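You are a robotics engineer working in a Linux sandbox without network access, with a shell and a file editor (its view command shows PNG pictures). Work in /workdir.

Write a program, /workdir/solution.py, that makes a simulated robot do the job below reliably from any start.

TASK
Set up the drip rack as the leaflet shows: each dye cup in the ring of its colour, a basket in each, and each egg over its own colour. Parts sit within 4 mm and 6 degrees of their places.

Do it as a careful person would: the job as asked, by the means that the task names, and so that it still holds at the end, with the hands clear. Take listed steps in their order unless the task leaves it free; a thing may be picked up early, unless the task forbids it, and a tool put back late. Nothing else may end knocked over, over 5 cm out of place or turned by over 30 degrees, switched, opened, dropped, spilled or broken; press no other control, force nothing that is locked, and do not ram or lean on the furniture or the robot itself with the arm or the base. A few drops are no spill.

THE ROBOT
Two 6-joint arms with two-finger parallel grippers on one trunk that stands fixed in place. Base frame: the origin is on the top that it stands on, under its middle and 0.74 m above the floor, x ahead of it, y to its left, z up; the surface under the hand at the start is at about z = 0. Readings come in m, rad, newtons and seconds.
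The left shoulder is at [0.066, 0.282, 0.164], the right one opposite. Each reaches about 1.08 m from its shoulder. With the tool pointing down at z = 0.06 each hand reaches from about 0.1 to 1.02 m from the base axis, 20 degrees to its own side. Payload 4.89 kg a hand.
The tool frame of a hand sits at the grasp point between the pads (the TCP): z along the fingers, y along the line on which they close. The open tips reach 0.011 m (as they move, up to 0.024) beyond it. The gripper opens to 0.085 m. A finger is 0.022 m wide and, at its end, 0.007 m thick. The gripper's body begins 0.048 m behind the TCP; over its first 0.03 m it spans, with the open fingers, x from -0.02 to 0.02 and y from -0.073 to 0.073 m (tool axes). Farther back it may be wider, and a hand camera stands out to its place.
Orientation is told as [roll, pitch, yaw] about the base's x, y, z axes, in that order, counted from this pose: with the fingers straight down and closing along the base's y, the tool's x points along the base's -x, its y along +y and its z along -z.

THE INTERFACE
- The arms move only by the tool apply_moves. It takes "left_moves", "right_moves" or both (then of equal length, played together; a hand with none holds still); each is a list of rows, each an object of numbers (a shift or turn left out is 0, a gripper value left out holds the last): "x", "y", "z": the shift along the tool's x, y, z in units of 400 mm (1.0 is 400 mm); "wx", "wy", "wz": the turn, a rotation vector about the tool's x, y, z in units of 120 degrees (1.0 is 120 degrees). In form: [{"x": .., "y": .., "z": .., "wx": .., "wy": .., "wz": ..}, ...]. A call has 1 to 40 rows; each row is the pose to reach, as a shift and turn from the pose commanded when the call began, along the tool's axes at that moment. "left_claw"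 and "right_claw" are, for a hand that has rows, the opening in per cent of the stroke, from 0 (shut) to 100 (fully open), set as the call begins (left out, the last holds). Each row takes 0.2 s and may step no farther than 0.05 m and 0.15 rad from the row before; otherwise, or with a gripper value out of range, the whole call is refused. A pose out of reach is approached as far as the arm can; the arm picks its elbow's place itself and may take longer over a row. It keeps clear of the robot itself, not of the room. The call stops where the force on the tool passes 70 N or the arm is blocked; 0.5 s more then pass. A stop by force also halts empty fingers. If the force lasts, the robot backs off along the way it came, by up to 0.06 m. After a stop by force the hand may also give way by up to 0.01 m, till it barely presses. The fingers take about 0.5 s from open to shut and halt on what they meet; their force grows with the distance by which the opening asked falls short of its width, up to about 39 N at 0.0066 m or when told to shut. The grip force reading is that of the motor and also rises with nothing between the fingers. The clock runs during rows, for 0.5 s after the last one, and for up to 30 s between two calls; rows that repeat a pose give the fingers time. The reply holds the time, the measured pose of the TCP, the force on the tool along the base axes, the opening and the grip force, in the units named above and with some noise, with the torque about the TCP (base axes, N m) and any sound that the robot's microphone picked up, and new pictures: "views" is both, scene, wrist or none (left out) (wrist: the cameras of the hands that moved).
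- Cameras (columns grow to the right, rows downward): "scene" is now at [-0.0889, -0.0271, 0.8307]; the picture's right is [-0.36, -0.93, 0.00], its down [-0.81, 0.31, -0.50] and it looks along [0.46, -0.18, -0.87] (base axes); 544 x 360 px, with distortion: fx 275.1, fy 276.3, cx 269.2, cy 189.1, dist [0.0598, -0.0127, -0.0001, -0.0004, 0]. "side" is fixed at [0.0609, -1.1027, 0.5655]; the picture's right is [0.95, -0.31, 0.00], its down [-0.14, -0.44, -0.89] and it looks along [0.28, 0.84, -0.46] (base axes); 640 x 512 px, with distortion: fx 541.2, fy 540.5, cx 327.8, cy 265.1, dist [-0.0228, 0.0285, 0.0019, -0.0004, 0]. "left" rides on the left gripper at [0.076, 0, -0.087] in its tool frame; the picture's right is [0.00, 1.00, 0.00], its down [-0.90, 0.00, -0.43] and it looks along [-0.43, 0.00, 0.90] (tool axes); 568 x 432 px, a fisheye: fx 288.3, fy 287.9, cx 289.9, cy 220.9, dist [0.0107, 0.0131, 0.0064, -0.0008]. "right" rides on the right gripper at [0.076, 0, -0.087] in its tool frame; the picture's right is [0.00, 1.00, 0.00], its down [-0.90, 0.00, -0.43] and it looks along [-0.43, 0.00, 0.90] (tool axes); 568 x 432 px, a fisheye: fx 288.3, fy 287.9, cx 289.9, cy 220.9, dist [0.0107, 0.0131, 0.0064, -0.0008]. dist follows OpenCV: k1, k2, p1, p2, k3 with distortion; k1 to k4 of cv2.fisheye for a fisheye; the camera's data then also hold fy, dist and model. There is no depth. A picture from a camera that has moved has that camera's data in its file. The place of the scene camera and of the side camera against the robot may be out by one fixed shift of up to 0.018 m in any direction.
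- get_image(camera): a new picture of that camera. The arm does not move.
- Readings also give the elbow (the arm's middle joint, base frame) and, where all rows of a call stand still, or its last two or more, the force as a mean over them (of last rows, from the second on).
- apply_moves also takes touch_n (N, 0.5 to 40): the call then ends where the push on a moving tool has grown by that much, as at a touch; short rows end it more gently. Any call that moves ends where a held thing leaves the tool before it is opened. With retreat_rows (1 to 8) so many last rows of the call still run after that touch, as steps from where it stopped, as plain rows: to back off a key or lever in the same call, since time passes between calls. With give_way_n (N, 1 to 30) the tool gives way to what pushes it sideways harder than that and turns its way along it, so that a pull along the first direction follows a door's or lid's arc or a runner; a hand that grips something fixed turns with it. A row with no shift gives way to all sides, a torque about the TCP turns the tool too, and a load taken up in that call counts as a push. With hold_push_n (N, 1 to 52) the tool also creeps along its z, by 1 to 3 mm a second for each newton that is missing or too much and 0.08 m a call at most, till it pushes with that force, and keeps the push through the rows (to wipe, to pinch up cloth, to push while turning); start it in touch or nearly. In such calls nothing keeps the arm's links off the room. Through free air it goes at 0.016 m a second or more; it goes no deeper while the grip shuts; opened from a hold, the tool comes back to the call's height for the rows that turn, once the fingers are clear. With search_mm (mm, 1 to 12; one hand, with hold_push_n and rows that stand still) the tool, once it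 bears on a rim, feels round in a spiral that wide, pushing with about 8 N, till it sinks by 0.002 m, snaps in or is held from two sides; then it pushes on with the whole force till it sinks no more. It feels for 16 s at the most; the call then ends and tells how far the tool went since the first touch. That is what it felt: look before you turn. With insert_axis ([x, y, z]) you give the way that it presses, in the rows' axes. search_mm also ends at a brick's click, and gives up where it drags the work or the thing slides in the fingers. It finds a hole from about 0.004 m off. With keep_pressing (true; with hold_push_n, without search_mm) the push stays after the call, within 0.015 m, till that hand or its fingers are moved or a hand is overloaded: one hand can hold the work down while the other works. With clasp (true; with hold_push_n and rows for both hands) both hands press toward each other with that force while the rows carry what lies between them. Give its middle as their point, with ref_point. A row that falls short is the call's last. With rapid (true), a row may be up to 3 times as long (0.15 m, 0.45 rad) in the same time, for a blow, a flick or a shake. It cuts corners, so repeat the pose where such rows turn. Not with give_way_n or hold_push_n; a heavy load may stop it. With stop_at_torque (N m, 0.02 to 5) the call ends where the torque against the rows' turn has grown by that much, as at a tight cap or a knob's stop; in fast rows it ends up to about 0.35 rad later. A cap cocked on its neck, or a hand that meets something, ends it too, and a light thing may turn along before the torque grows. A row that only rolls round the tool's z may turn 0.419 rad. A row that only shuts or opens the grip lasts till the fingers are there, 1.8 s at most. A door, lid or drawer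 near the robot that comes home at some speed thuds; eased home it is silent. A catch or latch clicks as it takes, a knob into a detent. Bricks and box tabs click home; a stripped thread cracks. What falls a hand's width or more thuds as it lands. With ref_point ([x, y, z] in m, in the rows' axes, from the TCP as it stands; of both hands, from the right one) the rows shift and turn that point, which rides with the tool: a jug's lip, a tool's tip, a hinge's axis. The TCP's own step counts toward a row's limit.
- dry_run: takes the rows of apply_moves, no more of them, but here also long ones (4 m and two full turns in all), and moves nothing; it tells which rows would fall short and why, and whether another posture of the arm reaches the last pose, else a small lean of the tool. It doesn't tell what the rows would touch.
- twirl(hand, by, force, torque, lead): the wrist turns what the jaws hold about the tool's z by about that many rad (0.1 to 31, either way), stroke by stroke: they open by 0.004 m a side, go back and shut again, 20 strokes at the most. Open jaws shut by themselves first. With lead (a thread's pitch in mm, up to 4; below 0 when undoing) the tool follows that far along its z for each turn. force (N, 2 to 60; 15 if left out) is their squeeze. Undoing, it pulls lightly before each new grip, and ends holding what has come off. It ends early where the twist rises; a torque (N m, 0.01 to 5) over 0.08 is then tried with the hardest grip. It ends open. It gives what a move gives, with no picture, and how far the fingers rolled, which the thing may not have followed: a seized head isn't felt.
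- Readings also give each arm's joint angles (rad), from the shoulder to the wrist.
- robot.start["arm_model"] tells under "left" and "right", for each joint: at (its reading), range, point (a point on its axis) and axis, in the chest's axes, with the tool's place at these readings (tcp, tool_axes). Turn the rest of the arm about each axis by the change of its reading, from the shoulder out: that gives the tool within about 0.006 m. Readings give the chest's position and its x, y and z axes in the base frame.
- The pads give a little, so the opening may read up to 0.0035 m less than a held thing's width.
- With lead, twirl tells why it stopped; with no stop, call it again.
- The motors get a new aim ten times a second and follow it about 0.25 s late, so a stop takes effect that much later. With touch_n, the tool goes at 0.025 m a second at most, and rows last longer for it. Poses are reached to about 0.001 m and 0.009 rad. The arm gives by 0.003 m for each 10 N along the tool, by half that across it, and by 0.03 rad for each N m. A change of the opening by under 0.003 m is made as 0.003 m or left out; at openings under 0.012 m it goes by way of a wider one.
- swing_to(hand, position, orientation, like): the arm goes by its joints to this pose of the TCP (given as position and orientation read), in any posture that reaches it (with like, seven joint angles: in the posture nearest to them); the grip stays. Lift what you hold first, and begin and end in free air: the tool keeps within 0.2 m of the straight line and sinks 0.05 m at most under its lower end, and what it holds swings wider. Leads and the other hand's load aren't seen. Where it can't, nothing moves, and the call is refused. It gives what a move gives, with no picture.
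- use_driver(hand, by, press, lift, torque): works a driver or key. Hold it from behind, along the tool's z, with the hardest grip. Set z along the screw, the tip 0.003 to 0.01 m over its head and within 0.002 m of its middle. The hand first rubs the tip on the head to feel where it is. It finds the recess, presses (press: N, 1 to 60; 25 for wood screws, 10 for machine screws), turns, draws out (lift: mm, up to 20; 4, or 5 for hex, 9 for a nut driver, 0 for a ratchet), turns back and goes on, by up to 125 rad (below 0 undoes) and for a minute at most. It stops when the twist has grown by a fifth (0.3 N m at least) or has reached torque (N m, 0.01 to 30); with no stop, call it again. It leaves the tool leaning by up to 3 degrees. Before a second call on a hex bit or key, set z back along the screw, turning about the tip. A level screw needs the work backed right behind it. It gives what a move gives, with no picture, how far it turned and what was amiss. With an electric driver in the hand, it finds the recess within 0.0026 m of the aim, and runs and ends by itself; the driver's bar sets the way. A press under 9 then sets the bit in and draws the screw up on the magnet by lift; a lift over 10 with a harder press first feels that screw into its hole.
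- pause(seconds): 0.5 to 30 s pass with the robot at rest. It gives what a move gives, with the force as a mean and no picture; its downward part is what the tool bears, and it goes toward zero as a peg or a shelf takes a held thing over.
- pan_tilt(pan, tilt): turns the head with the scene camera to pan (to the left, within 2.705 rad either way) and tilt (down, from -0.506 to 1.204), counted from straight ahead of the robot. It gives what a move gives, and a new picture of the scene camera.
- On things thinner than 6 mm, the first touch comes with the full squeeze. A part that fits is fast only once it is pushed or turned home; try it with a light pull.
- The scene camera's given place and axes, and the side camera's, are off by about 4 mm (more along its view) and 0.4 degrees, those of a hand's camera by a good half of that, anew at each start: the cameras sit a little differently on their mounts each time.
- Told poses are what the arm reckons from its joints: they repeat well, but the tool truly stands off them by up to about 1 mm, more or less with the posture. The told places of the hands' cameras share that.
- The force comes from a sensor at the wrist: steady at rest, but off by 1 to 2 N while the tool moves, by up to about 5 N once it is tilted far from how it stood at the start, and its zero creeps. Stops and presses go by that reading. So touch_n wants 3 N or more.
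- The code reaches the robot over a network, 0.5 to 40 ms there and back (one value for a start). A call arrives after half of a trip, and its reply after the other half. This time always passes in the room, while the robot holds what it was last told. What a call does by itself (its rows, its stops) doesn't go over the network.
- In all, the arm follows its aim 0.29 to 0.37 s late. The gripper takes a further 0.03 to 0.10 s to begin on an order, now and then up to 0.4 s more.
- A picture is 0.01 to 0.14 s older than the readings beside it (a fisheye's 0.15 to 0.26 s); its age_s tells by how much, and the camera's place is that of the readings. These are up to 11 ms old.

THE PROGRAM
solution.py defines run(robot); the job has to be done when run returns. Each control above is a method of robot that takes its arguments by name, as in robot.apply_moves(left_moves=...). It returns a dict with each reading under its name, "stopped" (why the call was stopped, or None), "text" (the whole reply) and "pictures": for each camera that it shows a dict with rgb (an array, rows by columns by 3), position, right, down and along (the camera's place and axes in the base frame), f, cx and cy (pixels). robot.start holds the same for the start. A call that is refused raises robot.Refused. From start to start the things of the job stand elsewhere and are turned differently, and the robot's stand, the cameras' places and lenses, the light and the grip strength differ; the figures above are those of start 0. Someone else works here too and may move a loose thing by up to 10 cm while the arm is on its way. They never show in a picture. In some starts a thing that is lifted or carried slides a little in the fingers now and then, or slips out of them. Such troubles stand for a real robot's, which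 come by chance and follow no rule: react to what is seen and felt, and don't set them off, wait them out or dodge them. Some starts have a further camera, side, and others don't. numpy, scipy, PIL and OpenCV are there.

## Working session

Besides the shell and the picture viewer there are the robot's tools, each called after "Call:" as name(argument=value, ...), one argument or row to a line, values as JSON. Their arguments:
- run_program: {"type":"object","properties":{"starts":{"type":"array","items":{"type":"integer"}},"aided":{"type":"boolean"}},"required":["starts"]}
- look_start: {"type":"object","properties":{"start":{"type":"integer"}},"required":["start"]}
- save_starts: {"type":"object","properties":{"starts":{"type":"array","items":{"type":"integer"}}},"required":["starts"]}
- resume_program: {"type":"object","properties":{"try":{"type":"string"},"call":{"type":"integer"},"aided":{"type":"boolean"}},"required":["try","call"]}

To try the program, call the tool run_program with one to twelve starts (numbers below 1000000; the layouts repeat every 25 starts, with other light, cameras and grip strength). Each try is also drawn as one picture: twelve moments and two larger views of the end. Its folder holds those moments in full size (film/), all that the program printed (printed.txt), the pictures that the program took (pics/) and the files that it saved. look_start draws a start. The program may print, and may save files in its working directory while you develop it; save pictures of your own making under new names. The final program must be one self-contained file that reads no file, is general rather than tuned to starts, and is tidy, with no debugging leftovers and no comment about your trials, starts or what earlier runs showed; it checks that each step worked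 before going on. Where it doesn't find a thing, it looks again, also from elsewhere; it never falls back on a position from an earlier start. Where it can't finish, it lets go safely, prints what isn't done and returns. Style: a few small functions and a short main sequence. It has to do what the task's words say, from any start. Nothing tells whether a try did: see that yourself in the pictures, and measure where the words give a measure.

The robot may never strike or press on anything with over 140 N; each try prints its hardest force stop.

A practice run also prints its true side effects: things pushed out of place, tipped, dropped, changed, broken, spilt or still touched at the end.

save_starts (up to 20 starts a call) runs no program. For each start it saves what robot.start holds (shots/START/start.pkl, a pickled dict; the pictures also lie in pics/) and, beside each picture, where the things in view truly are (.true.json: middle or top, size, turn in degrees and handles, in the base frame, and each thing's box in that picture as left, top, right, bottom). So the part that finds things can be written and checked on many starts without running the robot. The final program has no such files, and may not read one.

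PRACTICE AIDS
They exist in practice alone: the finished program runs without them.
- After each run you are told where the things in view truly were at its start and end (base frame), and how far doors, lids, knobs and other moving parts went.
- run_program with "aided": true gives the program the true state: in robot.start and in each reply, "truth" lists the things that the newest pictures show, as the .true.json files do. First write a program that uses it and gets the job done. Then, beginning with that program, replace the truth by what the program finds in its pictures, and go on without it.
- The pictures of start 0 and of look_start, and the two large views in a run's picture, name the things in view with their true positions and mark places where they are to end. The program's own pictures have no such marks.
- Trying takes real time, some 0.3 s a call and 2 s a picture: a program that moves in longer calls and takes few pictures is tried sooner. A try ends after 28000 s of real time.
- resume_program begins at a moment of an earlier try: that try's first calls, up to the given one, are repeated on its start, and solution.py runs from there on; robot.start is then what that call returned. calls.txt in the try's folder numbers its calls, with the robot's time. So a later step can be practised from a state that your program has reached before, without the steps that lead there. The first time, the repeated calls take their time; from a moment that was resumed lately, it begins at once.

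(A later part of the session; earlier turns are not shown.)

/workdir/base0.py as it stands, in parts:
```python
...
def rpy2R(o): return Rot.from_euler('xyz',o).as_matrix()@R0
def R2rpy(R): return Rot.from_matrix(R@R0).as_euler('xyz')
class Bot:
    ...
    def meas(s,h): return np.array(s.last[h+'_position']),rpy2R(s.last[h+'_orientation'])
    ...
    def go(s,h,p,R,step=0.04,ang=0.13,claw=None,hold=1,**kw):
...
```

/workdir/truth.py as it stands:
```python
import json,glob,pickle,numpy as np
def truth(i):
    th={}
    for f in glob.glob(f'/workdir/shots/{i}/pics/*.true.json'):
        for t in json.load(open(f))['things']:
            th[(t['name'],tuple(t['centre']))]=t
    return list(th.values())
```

```bash
cd /workdir; ls runs runs/003_start0 runs/003_start0/*/; cut -c1-1500 runs/003_start0/printed.txt | head -60
```

```text
runs:
003_start0

runs/003_start0:
calls.txt
film
film.png
pics
printed.txt
solution.py

runs/003_start0/film/:
00_0s.png
01_7s.png
02_7s.png
03_12s.png
04_12s.png
05_18s.png
06_18s.png
07_23s.png
08_23s.png
09_28s.png
10_28s.png
11_28s.png

runs/003_start0/pics/:
000_left.json
000_left.png
000_right.json
000_right.png
000_scene.json
000_scene.png
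000_side.json
000_side.png
002_right.json
002_right.png
003_right.json
003_right.png
004_right.json
004_right.png
006_right.json
006_right.png
007_right.json
007_right.png
008_right.json
008_right.png
010_right.json
010_right.png
011_right.json
011_right.png
012_right.json
012_right.png
014_right.json
014_right.png
015_right.json
015_right.png
016_right.json
016_right.png
018_right.json
018_right.png
019_right.json
019_right.png
/workdir/runs/003_start0 2
go right [ 0.45 -0.24  0.33] err [0.  0.1 0. ] [ 0.11 -0.11 -0.11] None t 1.3 gap 0.0853 0.1 F [-0.1, -0.6, 0.3]
go right [ 0.47 -0.24  0.22] err [0.  0.4 0.8] [ 0.1   0.08 -0.18] None t 3.0 gap 0.0853 0.0 F [0.2, -0.1, 0.8]
go right [ 0.52 -0.37  0.21] err [-0.1 -0.2  0.1] [ 0.1   0.09 -0.11] None t 4.7 gap 0.0853 0.1 F [-0.4, -0.5, 0.8]
go right [ 0.48 -0.24  0.12] err [-0.4  0.  -0.3] [-0.   -0.02 -0.23] None t 6.6 gap 0.0853 0.0 F [0.0, -0.5, 1.4]
go right [ 0.48 -0.37  0.12] err [-0.2  0.1  0. ] [ 0.1  -0.02 -0.17] None t 8.3 gap 0.0853 0.0 F [-0.6, -0.3, 1.3]
go right [ 0.48 -0.12  0.12] err [-0.1 -0.2 -0.1] [-0.   -0.02 -0.23] None t 10.6 gap 0.0853 0.1 F [-0.3, -0.4, 1.1]
go right [ 0.44 -0.24  0.12] err [0.1 0.4 0.7] [-0.    0.11  0.11] None t 12.4 gap 0.0853 0.0 F [-0.3, 0.1, -0.1]
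go right [ 0.36 -0.5   0.15] err [-0.9  0.2  0.4] [-0.    0.11  0.11] None t 14.7 gap 0.0853 0.1 F [0.0, 0.6, 0.4]
go right [ 0.37 -0.5   0.07] err [-0.3 -0.1  0.7] [-0.    0.11  0.11] None t 16.2 gap 0.0853 0.0 F [0.0, -0.4, 1.1]
go right [ 0.32 -0.5   0.09] err [25.   0.5 -9.5] [-0.14 17.41  0.18] None t 17.5 gap 0.0853 0.1 F [0.4, -0.4, 0.6]
time: 17.5
left_position: [0.667, 0.3146, 0.3015]
left_orientation: [0.0, 0.0, 0.002]
left_wrist_force: [0.2, 0.1, -0.1]
left_moment: [0.0, 0.03, 0.0]
left_finger_gap: 0.0853
left_grip_force: 0.1
left_joint angles: [-0.047, 0.264, 0.0, 1.386, 1.649, 1.571, -0.047]
left_elbow: [0.1709, 0.418, 0.5739]
right_position: [0.345, -0.4995, 0.0805]
right_orientation: [-0.002, -0.307, 0.004]
right_wrist_force: [0.4, -0.4, 0.6]
right_moment: [0.05, 0.09, 0.02]
right_finger_gap: 0.0853
right_grip_force: 0.1
right_joint angles: [-0.991, -0.602, 0.0, 2.77, 2.342, 1.316, -0.972]
right_elbow: [-0.066, -0.2152, 0.5141]
right hand out of reach, approached as far as the arm can: row 3 (row 3: the arm would meet the robot's body; short by 0.005 m and 0.052 rad)
right joints allow a turn about the tool's z of: [4.014, -2.094]
chest position: [-0.0001, 0.0001, 0.1639]
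chest axes: [[1.0, 0.0, 0.0], [0.0, 1.0, 0.0], [0.0, 0.0, 1.0]]
head pan, tilt: [-0.365, 1.051]
go right [ 0.41  -0.594  0.12 ] err [-0.3 -0.4 -0.5] [-0.16  0.1  -0.04] None t 19.6 gap 0.0853 0.0 F [0.0, 0.4, -1.0]
go right [ 0.41  -0.594  0.06 ] err [-0.8  0.  -0.1] [-0.16  0.1  -0.1 ] None t 20.9 gap 0.0853 0.0 F [1.0, 0.0, 0.2]
go right [ 0.41  -0.594  0.2  ] err [-0.5 -0.4 -0.2] [-0.11  0.17  0.  ] None t 22.6 gap 0.0853 0.1 F [-0.1, -0.3, 0.8]
go right [0.38 0.05 0.2 ] err [ 2.2 -0.2  0.3] [-0.11  0.29  0.  ] None t 26.9 gap 0.0853 0.0 F [0.0, -0.6, 0.5]
go right [0.38 0.05 0.12] err [ 2.2 -0.9  0.3] [-0.11  0.29  0.  ] None t 28.4 gap 0.0853 0.2 F [1.0, 0.5, 0.8]
time: 28.4
left_position: [0.6671, 0.3144, 0.3015]
left_orientation: [0.0, 0.0, 0.002]
left_wrist_force: [-0.1, 0.1, 0.5]
left_moment: [-0.02, -0.01, 0.0]
left_finger_gap: 0.0853
left_grip_force: 0.2
left_joint angles: [-0.047, 0.264, 0.0, 1.386, 1.649, 1.571, -0.045]
left_elbow: [0.1709, 0.418, 0.5739]
right_position: [0.3822, 0.0491, 0.1203]
right_orientation: [-0.002, 0.005, 0.0]
right_wrist_force: [1.0, 0.5, 0.8]
right_moment: [-0.07, 0.14, 0.0]
right_finger_gap: 0.0853
right_grip_force: 0.2
right_joint angles: [0.73, 0.291, 0.0, 1.84, 2.128, 1.569, 0.73]
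right_elbow: [0.1458, -0.3329, 0.5709]
right joints allow a turn about the tool's z of: [2.269, -3.665]
chest position: [-0.0001, 0.0001, 0.1639]
chest axes: [[1.0, 0.0, 0.0], [0.0, 1.0, 0.0], [0.0, 0.0, 1.0]]
head pan, tilt: [-0.365, 1.051]
every row is in reach
```

View /workdir/runs/003_start0/film.png

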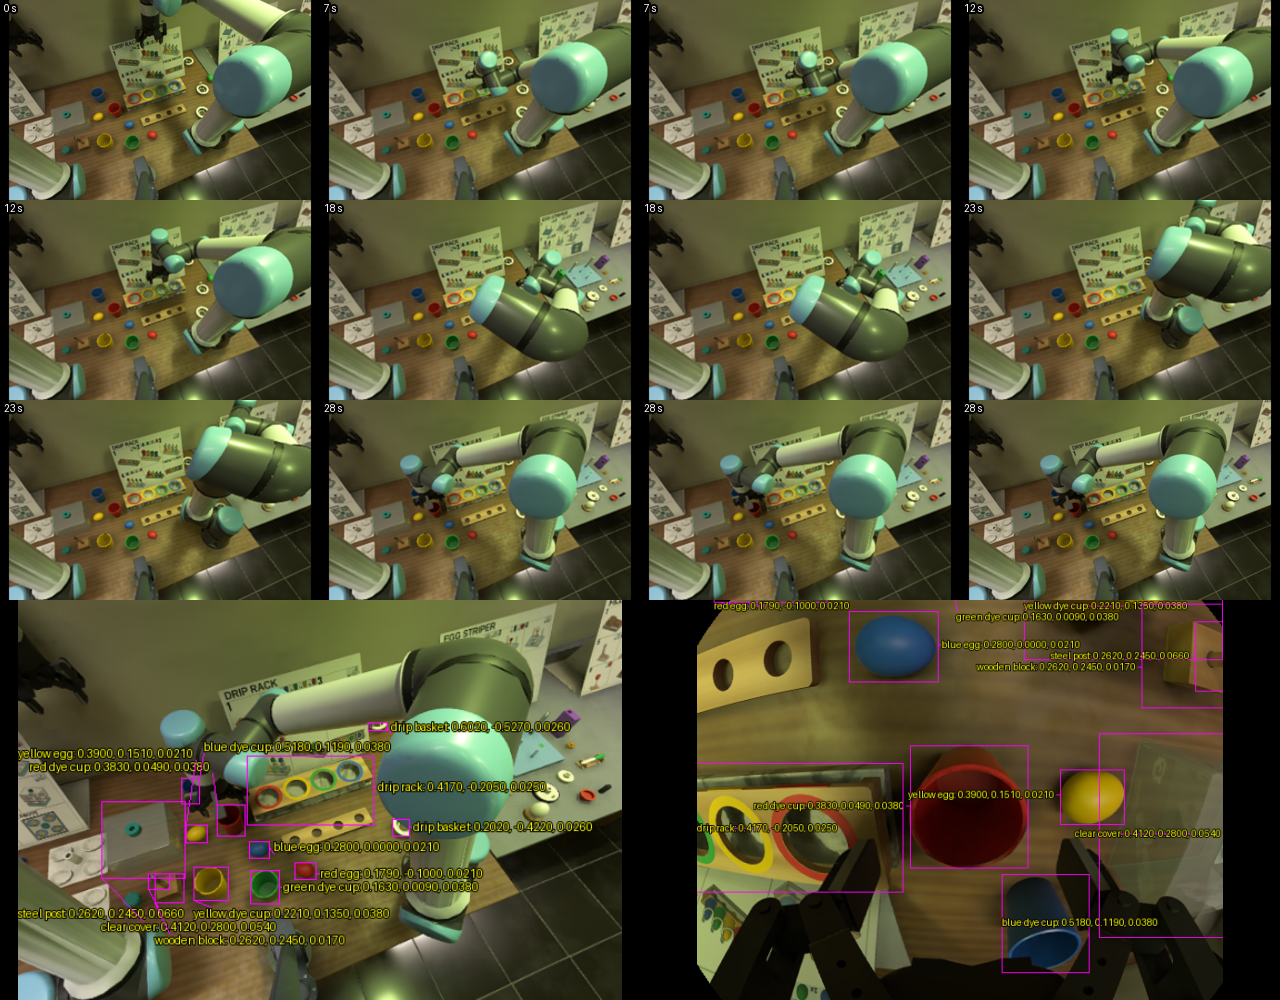

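```bash
cd /workdir; python3 -c "
import cv2,numpy as np
def L(n): return cv2.imread(f'runs/003_start0/pics/{n:03d}_right.png')[::-1,::-1]
def B(im): return np.clip(im*1.4,0,255).astype(np.uint8)
cv2.imwrite('tmp/a.png',cv2.resize(B(np.vstack([np.hstack([L(3),L(4)]),np.hstack([L(6),L(7)])])),None,fx=1.5,fy=1.5,interpolation=cv2.INTER_CUBIC))
cv2.imwrite('tmp/b.png',cv2.resize(np.vstack([np.hstack([L(10),L(12)]),np.hstack([L(14),L(16)])]),None,fx=1.5,fy=1.5,interpolation=cv2.INTER_CUBIC))
"
```

```text
(no output)
```

View /workdir/tmp/a.png

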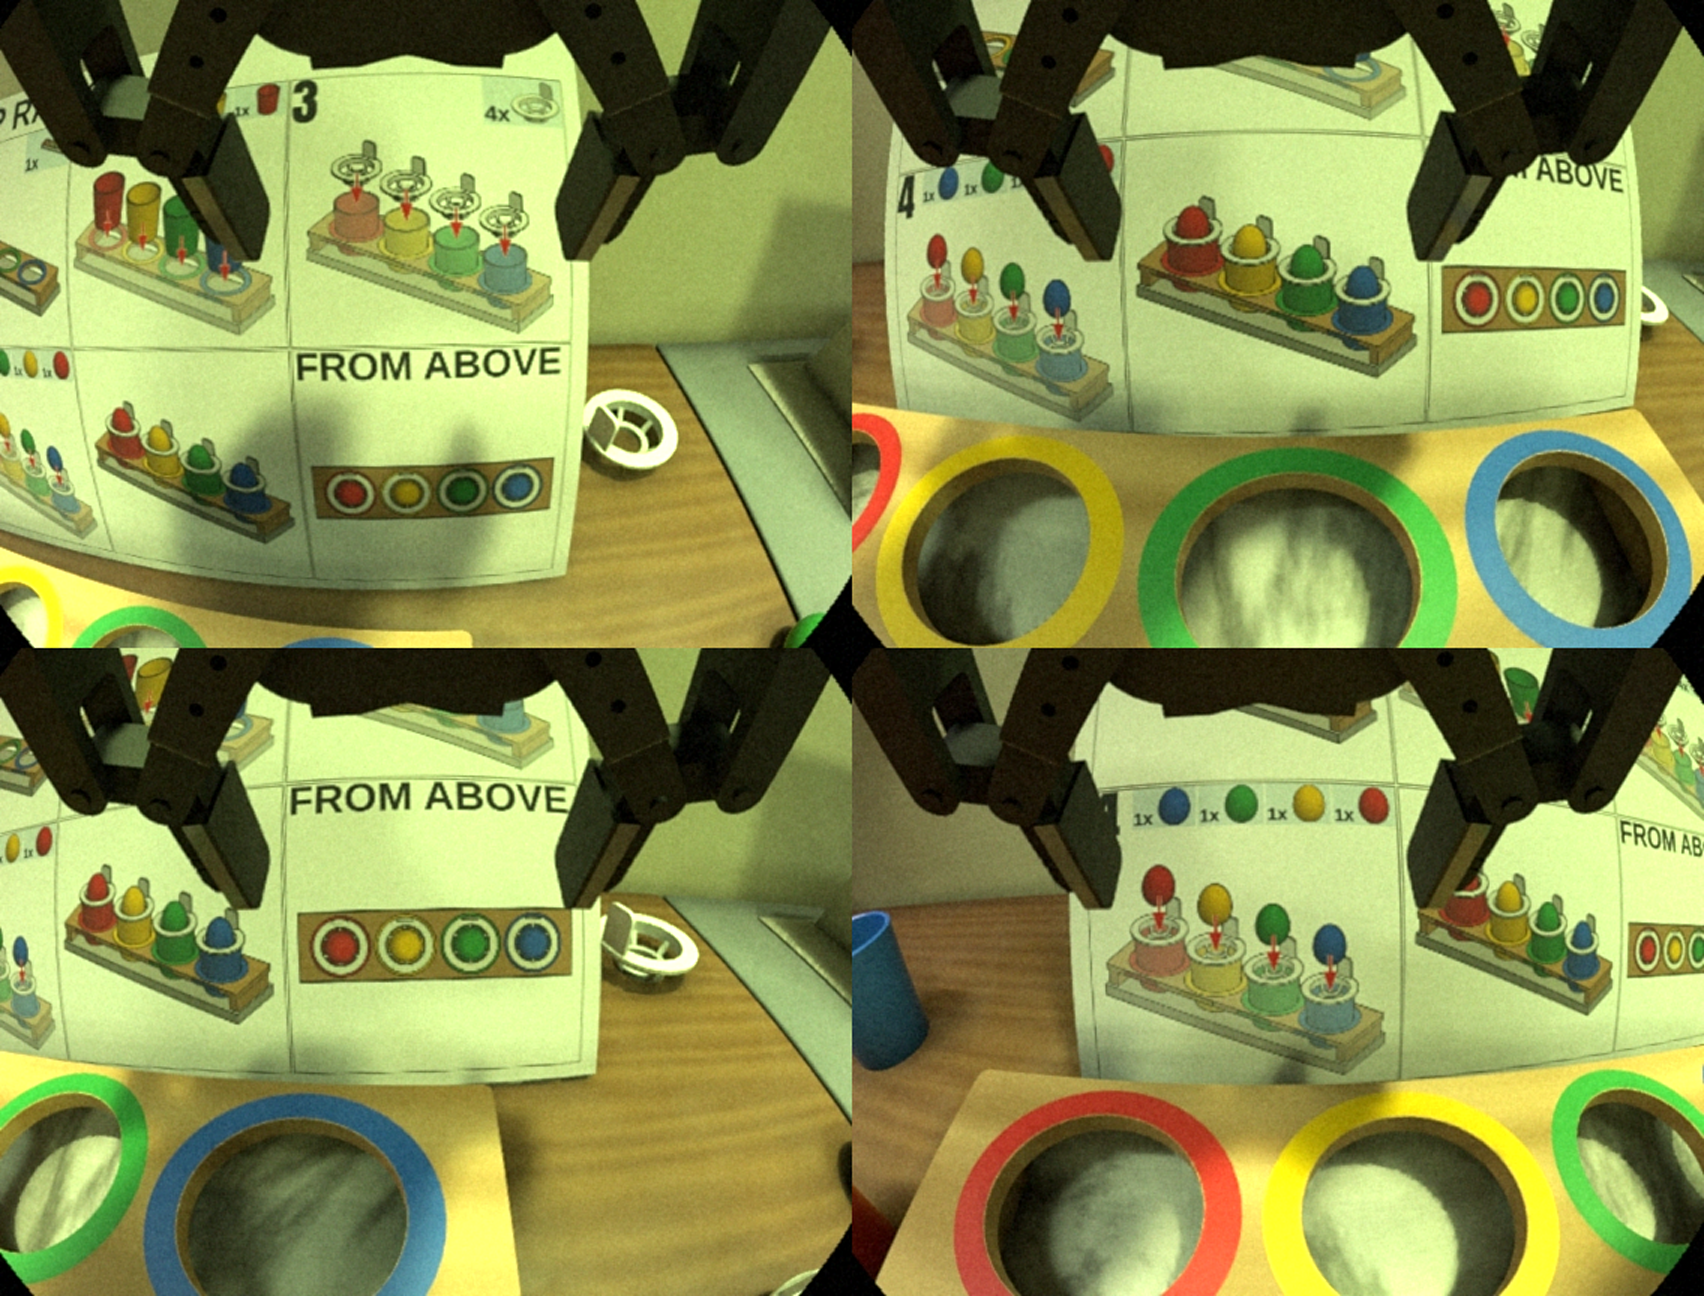

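View /workdir/tmp/b.png

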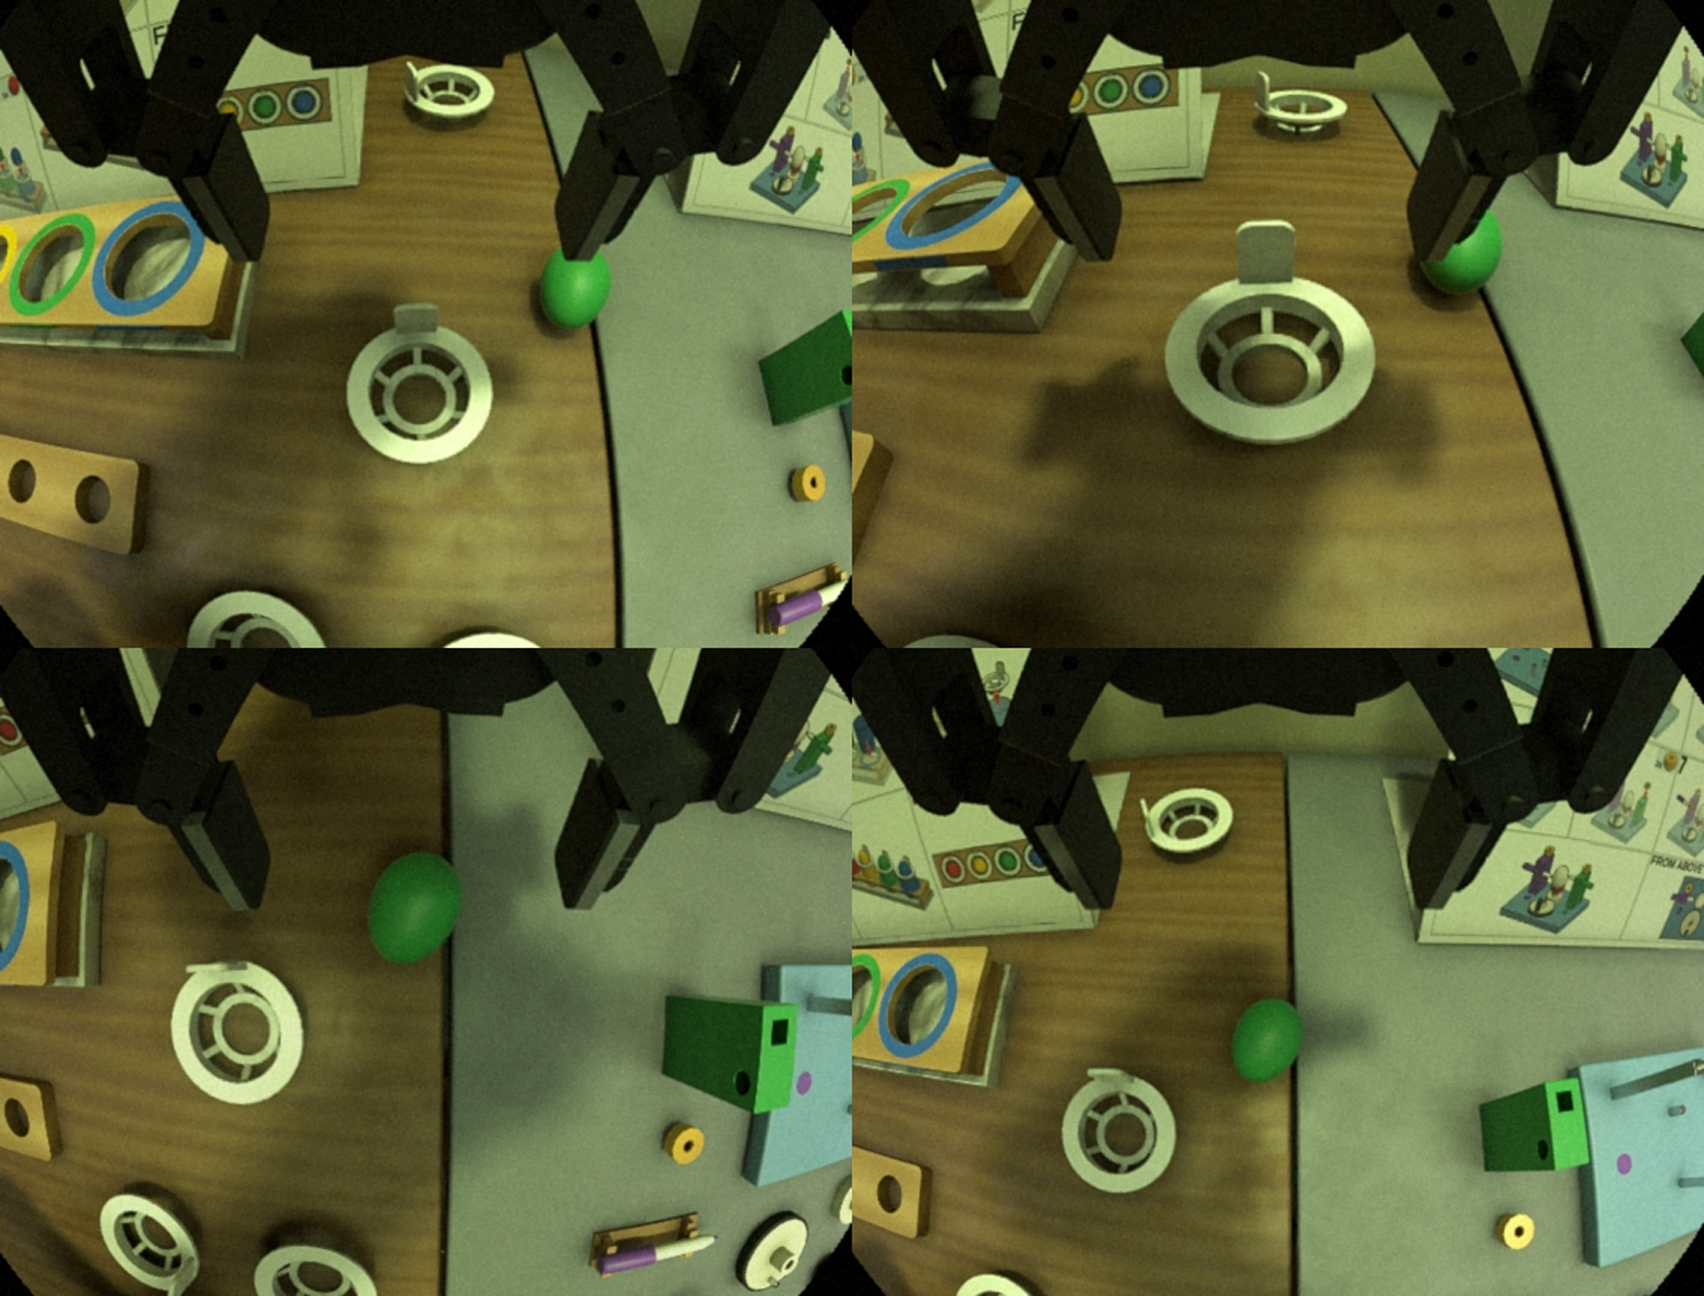

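```bash
cd /workdir; cat > cam0.py <<'E'
import json,cv2,numpy as np
from scipy.optimize import least_squares
def load(path):
    c=json.load(open(path+'.json'))
    c={k:(np.array(v) if isinstance(v,list) else v) for k,v in c.items()}
    c['rgb']=cv2.imread(path+'.png')[:,:,::-1].copy()
    return c
def project(c,P):
    P=np.asarray(P,float)-c['position']
    x,y,z=P@c['right'],P@c['down'],P@c['along']
    k=c['dist']
    if c['model']=='fisheye':
        r=np.hypot(x,y)+1e-12;t=np.arctan2(r,z);t2=t*t
        s=t*(1+t2*(k[0]+t2*(k[1]+t2*(k[2]+t2*k[3]))))/r
        u,v=x*s,y*s
    else:
        x,y=x/z,y/z;r2=x*x+y*y;s=1+r2*(k[0]+r2*(k[1]+r2*k[4]))
        u=x*s+2*k[2]*x*y+k[3]*(r2+2*x*x);v=y*s+k[2]*(r2+2*y*y)+2*k[3]*x*y
    return np.stack([u*c['f']+c['cx'],v*c['fy']+c['cy']],-1)
def rays(c,uv):
    uv=np.asarray(uv,float).reshape(-1,1,2)
    K=np.array([[c['f'],0,c['cx']],[0,c['fy'],c['cy']],[0,0,1]])
    n=(cv2.fisheye.undistortPoints(uv,K,c['dist']) if c['model']=='fisheye' else cv2.undistortPoints(uv,K,c['dist'])).reshape(-1,2)
    d=n[:,:1]*c['right']+n[:,1:]*c['down']+c['along']
    return d/np.linalg.norm(d,axis=1,keepdims=True)
def circ(c,r,z,n=120):
    a=np.linspace(0,2*np.pi,n,endpoint=False)
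    return np.stack([c[0]+r*np.cos(a),c[1]+r*np.sin(a),np.full(n,z)],1)
def overlay(c,curves,centre,half=0.06,size=500,gain=1.2):
    uv=project(c,centre);d=np.linalg.norm(np.array(centre)-c['position']);h=half/d*c['f']
    s=size/(2*h);M=np.array([[s,0,size/2-s*uv[0]],[0,s,size/2-s*uv[1]]])
    im=cv2.warpAffine(np.clip(c['rgb'][:,:,::-1]*float(gain),0,255).astype(np.uint8),M,(size,size),flags=cv2.INTER_CUBIC)
    for P in curves:
        for p in project(c,P)@M[:,:2].T+M[:,2]: cv2.circle(im,(int(p[0]*8),int(p[1]*8)),6,(255,0,255),-1,cv2.LINE_AA,3)
    return im
def sample(img,uv):
    sh=uv.shape[:-1];uv=uv.reshape(1,-1,2).astype(np.float32)
    out=[cv2.remap(img,uv[:,i:i+30000],None,cv2.INTER_LINEAR,borderMode=cv2.BORDER_REPLICATE)[0] for i in range(0,uv.shape[1],30000)]
    return np.concatenate(out).reshape(sh+img.shape[2:])
E
cat > m1.py <<'E'
from cam0 import *
from scipy.optimize import minimize
from scipy.ndimage import gaussian_filter
V={n:load(f'runs/003_start0/pics/{n:03d}_right') for n in(2,3,4,6,7,8,10,11,12,14,15,16,18,19)}
def edgeimg(c):
    f=cv2.GaussianBlur(np.sqrt(c['rgb'].astype(np.float32)),(0,0),0.8)
    return np.sqrt((cv2.Sobel(f,-1,1,0)**2+cv2.Sobel(f,-1,0,1)**2).sum(2))
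for c in V.values(): c['e']=edgeimg(c)
def fitc(ns,x0,fix=None):
    def cost(x):
        x=x*1e-3
        return -sum(np.sqrt(sample(V[n]['e'],project(V[n],circ(x[:2],x[2],x[3],200)))).mean() for n in ns)
    best=None
    for k in range(12):
        x=np.array(x0)*1e3+np.random.randn(4)*[1,1,.5,1]*(k>0)
        r=minimize(cost,x,method='Nelder-Mead',options=dict(initial_simplex=np.vstack([x,x+np.eye(4)*0.7]),xatol=0.02))
        if best is None or r.fun<best.fun: best=r
    print(np.round(best.x,2),best.fun/len(ns));return best.x*1e-3
if __name__=='__main__':
    print('basket')
    a=fitc([10,11,12,14,16],[0.347,-0.502,0.0365,0.021])
    b=fitc([10,11,12,14,16],[0.347,-0.502,0.024,0.021])
    c=fitc([10,11,12,14,16],[0.347,-0.502,0.0135,0.003])
    print('rings')
    R=[]
    for y,ns in((-0.073,[7,19,18]),(-0.161,[4,7,8]),(-0.249,[4,8,6]),(-0.337,[4,6,8,10])):
        R+=[fitc(ns,[0.417,y,0.032,0.05]),fitc(ns,[0.417,y,0.042,0.05])]
    print('cup')
    d=fitc([18,19],[0.383,0.049,0.034,0.075]);e=fitc([18,19],[0.383,0.049,0.031,0.075])
    cv=lambda L:[circ(x[:2],x[2],x[3]) for x in L]
    cv2.imwrite('tmp/a.png',np.vstack([np.hstack([overlay(V[n],cv([a,b,c]),[0.347,-0.502,0.025],0.05) for n in(11,12,15)]),np.hstack([overlay(V[8],cv(R),[0.417,-0.249,0.05]),overlay(V[19],cv([d,e])+[circ(d[:2],0.028,0)],[0.383,0.049,0.05]),overlay(V[15],[],[0.41,-0.594,0.0215],0.04)])]))
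E
python3 m1.py
```

```text
basket
[ 343.88 -501.65   37.81   22.25] -4.267025756835937
[ 343.9  -501.69   26.23   22.35] -4.204635238647461
[ 343.71 -501.76   14.66    5.45] -4.301472473144531
rings
[413.97 -73.41  31.12  50.56] -3.38492743174235
[413.8  -73.32  41.    51.17] -2.900125821431478
[ 414.47 -160.66   31.54   49.43] -3.5932108561197915
[ 414.09 -160.7    41.34   49.77] -2.2492262522379556
[ 414.61 -248.54   31.82   49.63] -2.626444180806478
[ 414.12 -248.94   41.34   50.1 ] -2.628170649210612
[ 414.19 -337.1    31.41   49.62] -3.3161306381225586
[ 414.03 -337.     41.29   50.2 ] -3.1220569610595703
cup
[379.2   47.51  31.92  77.72] -3.2987236976623535
[379.16  47.53  31.92  77.8 ] -3.298585891723633
```

View /workdir/tmp/a.png

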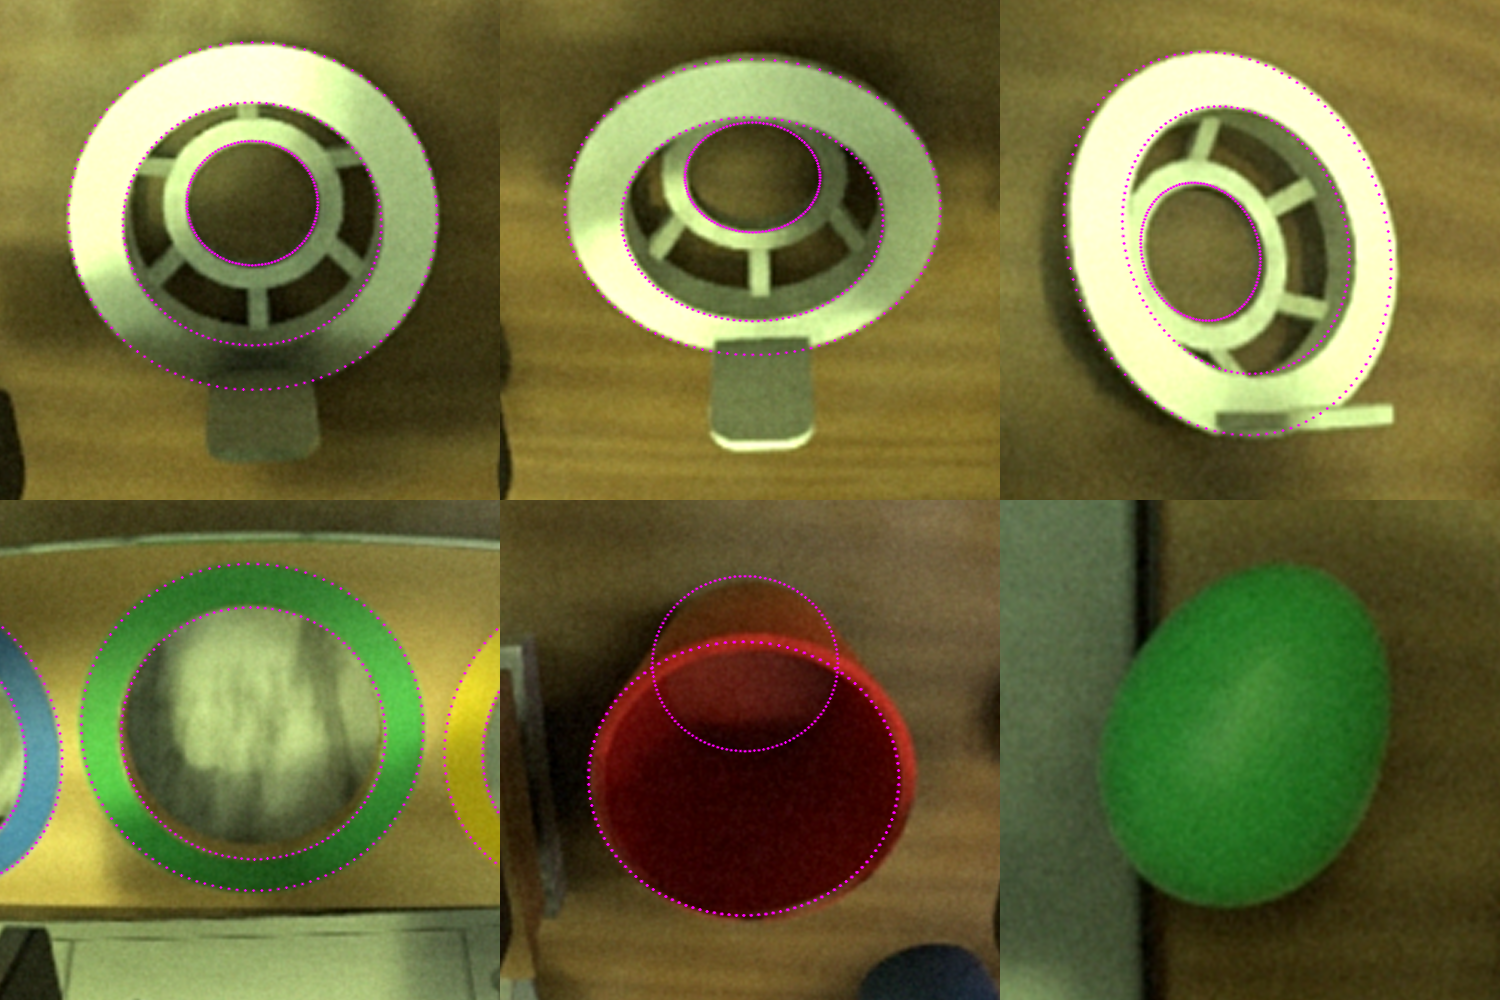

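```bash
cd /workdir; cat > m2.py <<'E'
from m1 import *
def sil(c,centre,ch):
    d=np.array(centre)-c['position'];D=np.linalg.norm(d);d/=D
    u=np.cross(d,[0,0,1.]) if abs(d[2])<0.99 else np.cross(d,[1.,0,0]);u/=np.linalg.norm(u);v=np.cross(d,u)
    a=np.linspace(0,2*np.pi,90,endpoint=False);r=np.arange(0.012,0.036,0.0001)
    P=np.array(centre)+r[None,:,None]*(np.cos(a)[:,None,None]*u+np.sin(a)[:,None,None]*v)
    f=cv2.GaussianBlur(c['rgb'].astype(np.float32),(0,0),0.7);s=sample(f,project(c,P));g=ch(s)/(s.sum(-1)+20)
    g=gaussian_filter(g,(0,3));k=np.argmin(np.diff(g,axis=1),1)
    return np.stack([r[k]*np.cos(a),r[k]*np.sin(a)],1)*1e3,d,D
def fit(p,asym):
    def res(x):
        q=(p-x[:2])@np.array([[np.cos(x[2]),-np.sin(x[2])],[np.sin(x[2]),np.cos(x[2])]])
        t=q[:,0]/x[3]
        return (np.hypot(t,q[:,1]/(x[4]*(1-asym*x[5]*t)))-1)*24
    r=min((least_squares(res,[0,0,a,27,21,0],loss='soft_l1',f_scale=0.3) for a in(0,1,2)),key=lambda r:r.cost)
    return np.round(r.x,3),np.round(np.median(abs(r.fun)),3)
G=lambda s:2*s[...,1]-s[...,0]-s[...,2];B=lambda s:s[...,2]-s[...,0];Y=lambda s:s[...,1]+s[...,0]-2*s[...,2]
for n,c,ch in[(14,[.407,-.594,.0215],G),(15,[.407,-.594,.0215],G),(16,[.407,-.594,.0215],G),(19,[.277,0,.0215],B),(18,[.277,0,.0215],B),(19,[.387,.151,.0215],Y),(18,[.387,.151,.0215],Y)]:
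    p,d,D=sil(V[n],c,ch);print(n,np.round(d,2),round(D,3),fit(p,0),fit(p,1))
E
python3 m2.py; cat runs/003_start0/calls.txt | cut -c1-200 | head -8
```

```text
14 [ 0.14  0.   -0.99] 0.212 (array([ 1.328,  0.126,  1.961, 27.996, 21.29 ,  0.   ]), np.float64(0.451)) (array([ 1.024,  0.625,  1.958, 27.939, 21.247,  0.073]), np.float64(0.333))
15 [ 0.19  0.01 -0.98] 0.153 (array([ 0.623, -0.698,  2.   , 28.461, 21.441,  0.   ]), np.float64(0.424)) (array([ 0.967, -0.74 ,  0.404, 21.483, 28.561,  0.067]), np.float64(0.298))
16 [ 0.26  0.   -0.96] 0.276 (array([ 1.346,  0.404,  2.047, 27.942, 20.875,  0.   ]), np.float64(0.317)) (array([1.2850e+00, 5.2000e-01, 2.0470e+00, 2.7912e+01, 2.0878e+01,
       1.7000e-02]), np.float64(0.327))
19 [-0.15 -0.25 -0.96] 0.195 (array([ 0.226, -0.531, -0.371, 21.568, 27.671,  0.   ]), np.float64(0.275)) (array([ 4.0200e-01, -1.6000e-02,  1.1960e+00,  2.7705e+01,  2.1573e+01,
        7.1000e-02]), np.float64(0.102))
18 [-0.11 -0.18 -0.98] 0.273 (array([ 0.491, -0.18 ,  1.225, 27.448, 20.962,  0.   ]), np.float64(0.331)) (array([ 0.714,  0.436,  1.226, 27.401, 20.967,  0.083]), np.float64(0.119))
19 [ 0.35  0.45 -0.82] 0.228 (array([ 5.8100e-01, -1.9000e-02,  2.2640e+00,  2.1736e+01,  2.8581e+01,
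        0.0000e+00]), np.float64(0.489)) (array([ 1.011, -0.422,  2.288, 21.964, 28.605, -0.119]), np.float64(0.294))
18 [ 0.27  0.34 -0.9 ] 0.297 (array([ 0.142, -0.549,  0.681, 28.653, 21.503,  0.   ]), np.float64(0.303)) (array([-0.103, -0.807,  0.674, 28.564, 21.554, -0.042]), np.float64(0.306))
1 1.3 s apply_moves
2 3.0 s apply_moves
3 4.7 s apply_moves
4 6.6 s apply_moves
5 8.3 s apply_moves
6 10.6 s apply_moves
7 12.4 s apply_moves
8 14.7 s apply_moves
```

```bash
cd /workdir
cat > kin0.py <<'E'
import numpy as np
from scipy.spatial.transform import Rotation as Rot
A2,A3,D4,D5,D6=0.425,0.392,0.134,0.1,0.242
BASE=np.array([0.06,-0.42,0.164]);Z=np.array([0,0,1.])
LIM=np.array([[-2.967,2.967],[-1.658,1.954],[0.035,2.862],[-1.151,4.764],[-2.967,2.967],[-3.054,3.054]])
def dot(a,b): return (a*b).sum(-1)
def mir(side,p,R):
    m=np.array([1,-side,1.]); return p*m,R*m[:,None]*m
def ik(side,p,R):
    p,R=mir(side,p,R);z=R[...,2];w=p-D6*z-BASE
    with np.errstate(invalid='ignore'):
        phi=np.arctan2(w[...,1],w[...,0])-np.arcsin(D4/np.hypot(w[...,0],w[...,1]))
        er=np.stack([np.cos(phi),np.sin(phi),0*phi],-1);et=np.cross(Z,er)
        q5=np.arccos(dot(z,et));psi=np.arctan2(-dot(z,er),-z[...,2])
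        n=np.cos(psi)[...,None]*er-np.sin(psi)[...,None]*Z
        a,b=dot(w-D5*n,er),(w-D5*n)[...,2]
        q3=np.arccos((a*a+b*b-A2*A2-A3*A3)/(2*A2*A3))
        q1=np.arctan2(a,b)-np.arctan2(A3*np.sin(q3),A2+A3*np.cos(q3))
    q6=np.arctan2(dot(R[...,0],np.cross(n,z)),-dot(R[...,0],n))
    return np.stack([phi,q1,q3,q1+q3-psi,q5,q6],-1)
def fk(side,q):
    phi,q1,q3,q4,q5,q6=[q[...,i,None] for i in range(6)]
    er=np.concatenate([np.cos(phi),np.sin(phi),0*phi],-1);et=np.cross(Z,er)
    el=BASE+A2*(np.sin(q1)*er+np.cos(q1)*Z);w1=el+A3*(np.sin(q1+q3)*er+np.cos(q1+q3)*Z)
    psi=q1+q3-q4;n=np.cos(psi)*er-np.sin(psi)*Z;z=np.cross(et,n)*np.sin(q5)+et*np.cos(q5)
    x=-n*np.cos(q6)+np.cross(n,z)*np.sin(q6);w2=w1+D4*et;w3=w2+D5*n
    b=BASE+0*er
    caps=[(b-0.164*Z,b+0.02*Z,0.06),(b+0.038*et,b+0.158*et,0.06),(b+0.138*et,el+0.138*et,0.05),(el+0.027*et,el+0.147*et,0.055),(el+0.007*et,w1+0.007*et,0.038),(w1-0.013*et,w2,0.04),(w2-0.01*n,w3+0.01*n,0.04),(w3-0.02*z,w3+0.1*z,0.04)]
    p,R=mir(side,w3+D6*z,np.stack([x,np.cross(z,x),z],-1))
    m=np.array([1,-side,1.])
    return p,R,[(a*m,b*m,r) for a,b,r in caps]
def joints(last,h): return np.delete(np.array(last[h+'_joint angles']),2)
E
python3 -c "
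from kin0 import *;from base0 import *
for i in (0,3,8,13,25):
    s=pickle.load(open(f'shots/{i}/start.pkl','rb'))
    for h,sd in(('left',1),('right',-1)):
        q=joints(s,h);p,R,_=fk(sd,q);print(np.round((p-s[h+'_position'])*1e3,1),np.round(R2rpy(R),3),np.round(ik(sd,p,R)-q,4),s['arm_model'][h]['point'][0])
"
cat > solution.py <<'E'
import sys,os
sys.path.insert(0,'/workdir')
from base0 import *
from kin0 import *
def run(robot):
    b=Bot(robot)
    b.go('left',[0.4,0.75,0.35],rpy2R([0,0,0.8]))
    b.go('right',[0.42,-0.42,0.3],rpy2R([0,0,0]))
    b.go('right',[0.42,-0.42,0.3],rpy2R([0,0,0]))
    rng=np.random.default_rng(0);out=[]
    q0=joints(b.last,'right');p0,Rs=b.meas('right')
    while len(out)<500:
        a=rng.uniform(-1.8,1.9);r=rng.uniform(0.1,0.4)
        t=rng.choice([0,0.3,0.6,0.8]);az=rng.uniform(0,6.28)
        R=Rot.from_rotvec([t*np.cos(az),t*np.sin(az),0]).as_matrix()@rpy2R([0,0,rng.uniform(-3.14,3.14)])
        p=np.array([0.06+r*np.cos(a),-0.42+r*np.sin(a),rng.uniform(0.02,0.25)])
        q=ik(-1,p,R)
        if not((q>LIM[:,0])&(q<LIM[:,1])).all(): continue
        u=np.r_[np.linspace(0,0.6,11)[1:],np.linspace(0.6,1,31)[1:]]
        Q=q0+u[:,None]*(q-q0);P,RR,_=fk(-1,Q)
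        rows=[dict(zip(('x','y','z','wx','wy','wz'),map(float,np.r_[Rs.T@(pp-p0)/0.4,Rot.from_matrix(Rs.T@rr).as_rotvec()/np.radians(120)]))) for pp,rr in zip(P,RR)]
        try: res=robot.dry_run(right_moves=rows);txt=res['text']
        except robot.Refused as e: txt='REFUSED '+str(e)
        out.append((Q,txt))
    pickle.dump((out,b.last),open('dry.pkl','wb'))
    print(list(res))
E
```

```text
[ 0.1  0.2 -0.3] [0.    0.001 0.002] [ 0. -0.  0.  0.  0.  0.] [0.06, 0.42, 0.0]
[ 0.2 -0.2  0.2] [ 0.    -0.002 -0.002] [ 0. -0.  0. -0.  0.  0.] [0.06, -0.42, 0.0]
[-0.4  0.4 -0.2] [ 0.004  0.001 -0.004] [ 0. -0.  0.  0.  0. -0.] [0.06, 0.42, 0.0]
[-0.2  0.2 -0. ] [-0.  0. -0.] [0. 0. 0. 0. 0. 0.] [0.06, -0.42, 0.0]
[0.1 0.1 0.2] [ 0. -0. -0.] [ 0.  0. -0.  0.  0.  0.] [0.06, 0.42, 0.0]
[-0.6  0.   1. ] [ 0.001 -0.004 -0.002] [-3.6073  1.5735  0.7791  2.3549 -0.007  -3.6073] [0.06, -0.42, 0.0]
[-0.4 -0.1 -0.4] [0.001 0.001 0.   ] [-0.  0.  0.  0.  0. -0.] [0.06, 0.42, 0.0]
[0.1 0.2 0.1] [ 0. -0. -0.] [-4.1500e+00  9.6240e-01  3.1560e-01  1.2778e+00 -3.0000e-04 -4.1500e+00] [0.06, -0.42, 0.0]
[ 0.1 -0.1  0.8] [0. 0. 0.] [-0. -0.  0.  0.  0. -0.] [0.06, 0.42, 0.0]
[-0.3 -0.2 -0. ] [-0.     0.     0.002] [ 0.  0.  0.  0.  0. -0.] [0.06, -0.42, 0.0]
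```

Call:
run_program(
  starts=[0],
)

```text
start 0: the program ran to its end; ended at 20 s after 503 calls; force stops 0; side effects: none; picture: runs/004_start0/film.png
truly, at the start (base frame, m): red dye cup middle [0.383, 0.049, 0.038], turned -63.0 degrees; drip basket middle [0.202, -0.422, 0.026], turned 161.0 degrees; red egg middle [0.179, -0.1, 0.021], turned 49.0 degrees; yellow dye cup middle [0.221, 0.135, 0.038], turned -82.0 degrees; drip basket middle [0.185, -0.534, 0.026], turned 110.0 degrees; yellow egg middle [0.39, 0.151, 0.021], turned 105.0 degrees; green dye cup middle [0.163, 0.009, 0.038], turned -145.0 degrees; drip basket middle [0.347, -0.502, 0.026], turned -87.0 degrees; green egg middle [0.41, -0.594, 0.021], turned 156.0 degrees; blue dye cup middle [0.518, 0.119, 0.038], turned -169.0 degrees; drip basket middle [0.602, -0.527, 0.026], turned 21.0 degrees; blue egg middle [0.28, 0.0, 0.021], turned 79.0 degrees; leaflet middle [0.591, -0.244, 0.133], turned -88.0 degrees; drip rack middle [0.417, -0.205, 0.025], turned -90.0 degrees; clear cover middle [0.412, 0.28, 0.054], turned -90.0 degrees; egg holder middle [0.272, -0.205, 0.007], turned -90.0 degrees
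truly, at the end (base frame, m): red dye cup middle [0.383, 0.049, 0.038], turned -63.0 degrees; drip basket middle [0.202, -0.422, 0.026], turned 161.0 degrees; red egg middle [0.179, -0.1, 0.021], turned 49.0 degrees; yellow dye cup middle [0.221, 0.135, 0.038], turned -82.0 degrees; drip basket middle [0.185, -0.534, 0.026], turned 110.0 degrees; yellow egg middle [0.39, 0.151, 0.021], turned 105.0 degrees; green dye cup middle [0.163, 0.009, 0.038], turned -145.0 degrees; drip basket middle [0.347, -0.502, 0.026], turned -87.0 degrees; green egg middle [0.41, -0.594, 0.021], turned 156.0 degrees; blue dye cup middle [0.518, 0.119, 0.038], turned -169.0 degrees; drip basket middle [0.602, -0.527, 0.026], turned 21.0 degrees; blue egg middle [0.28, 0.0, 0.021], turned 79.0 degrees; leaflet middle [0.591, -0.244, 0.133], turned -88.0 degrees; drip rack middle [0.417, -0.205, 0.025], turned -90.0 degrees; leaflet middle [0.621, 0.645, 0.133], turned -90.0 degrees; egg holder middle [0.272, -0.205, 0.007], turned -90.0 degrees
go left [0.4  0.75 0.35] err [-0.2  0.3 -0.1] [ 0.04 -0.28 -0.11] None t 3.5 gap 0.0853 0.0 F [0.0, -0.3, -0.4]
go right [ 0.42 -0.42  0.3 ] err [0.1 0.9 0.3] [ 0.11 -0.11  0.  ] None t 5.6 gap 0.0853 0.0 F [0.4, 0.3, 0.3]
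go right [ 0.42 -0.42  0.3 ] err [0.1 0.9 0.2] [ 0.   -0.11  0.  ] None t 6.7 gap 0.0853 0.1 F [0.3, 0.5, 0.4]
['stopped', 'text', 'right hand would fall short', 'pictures']
```

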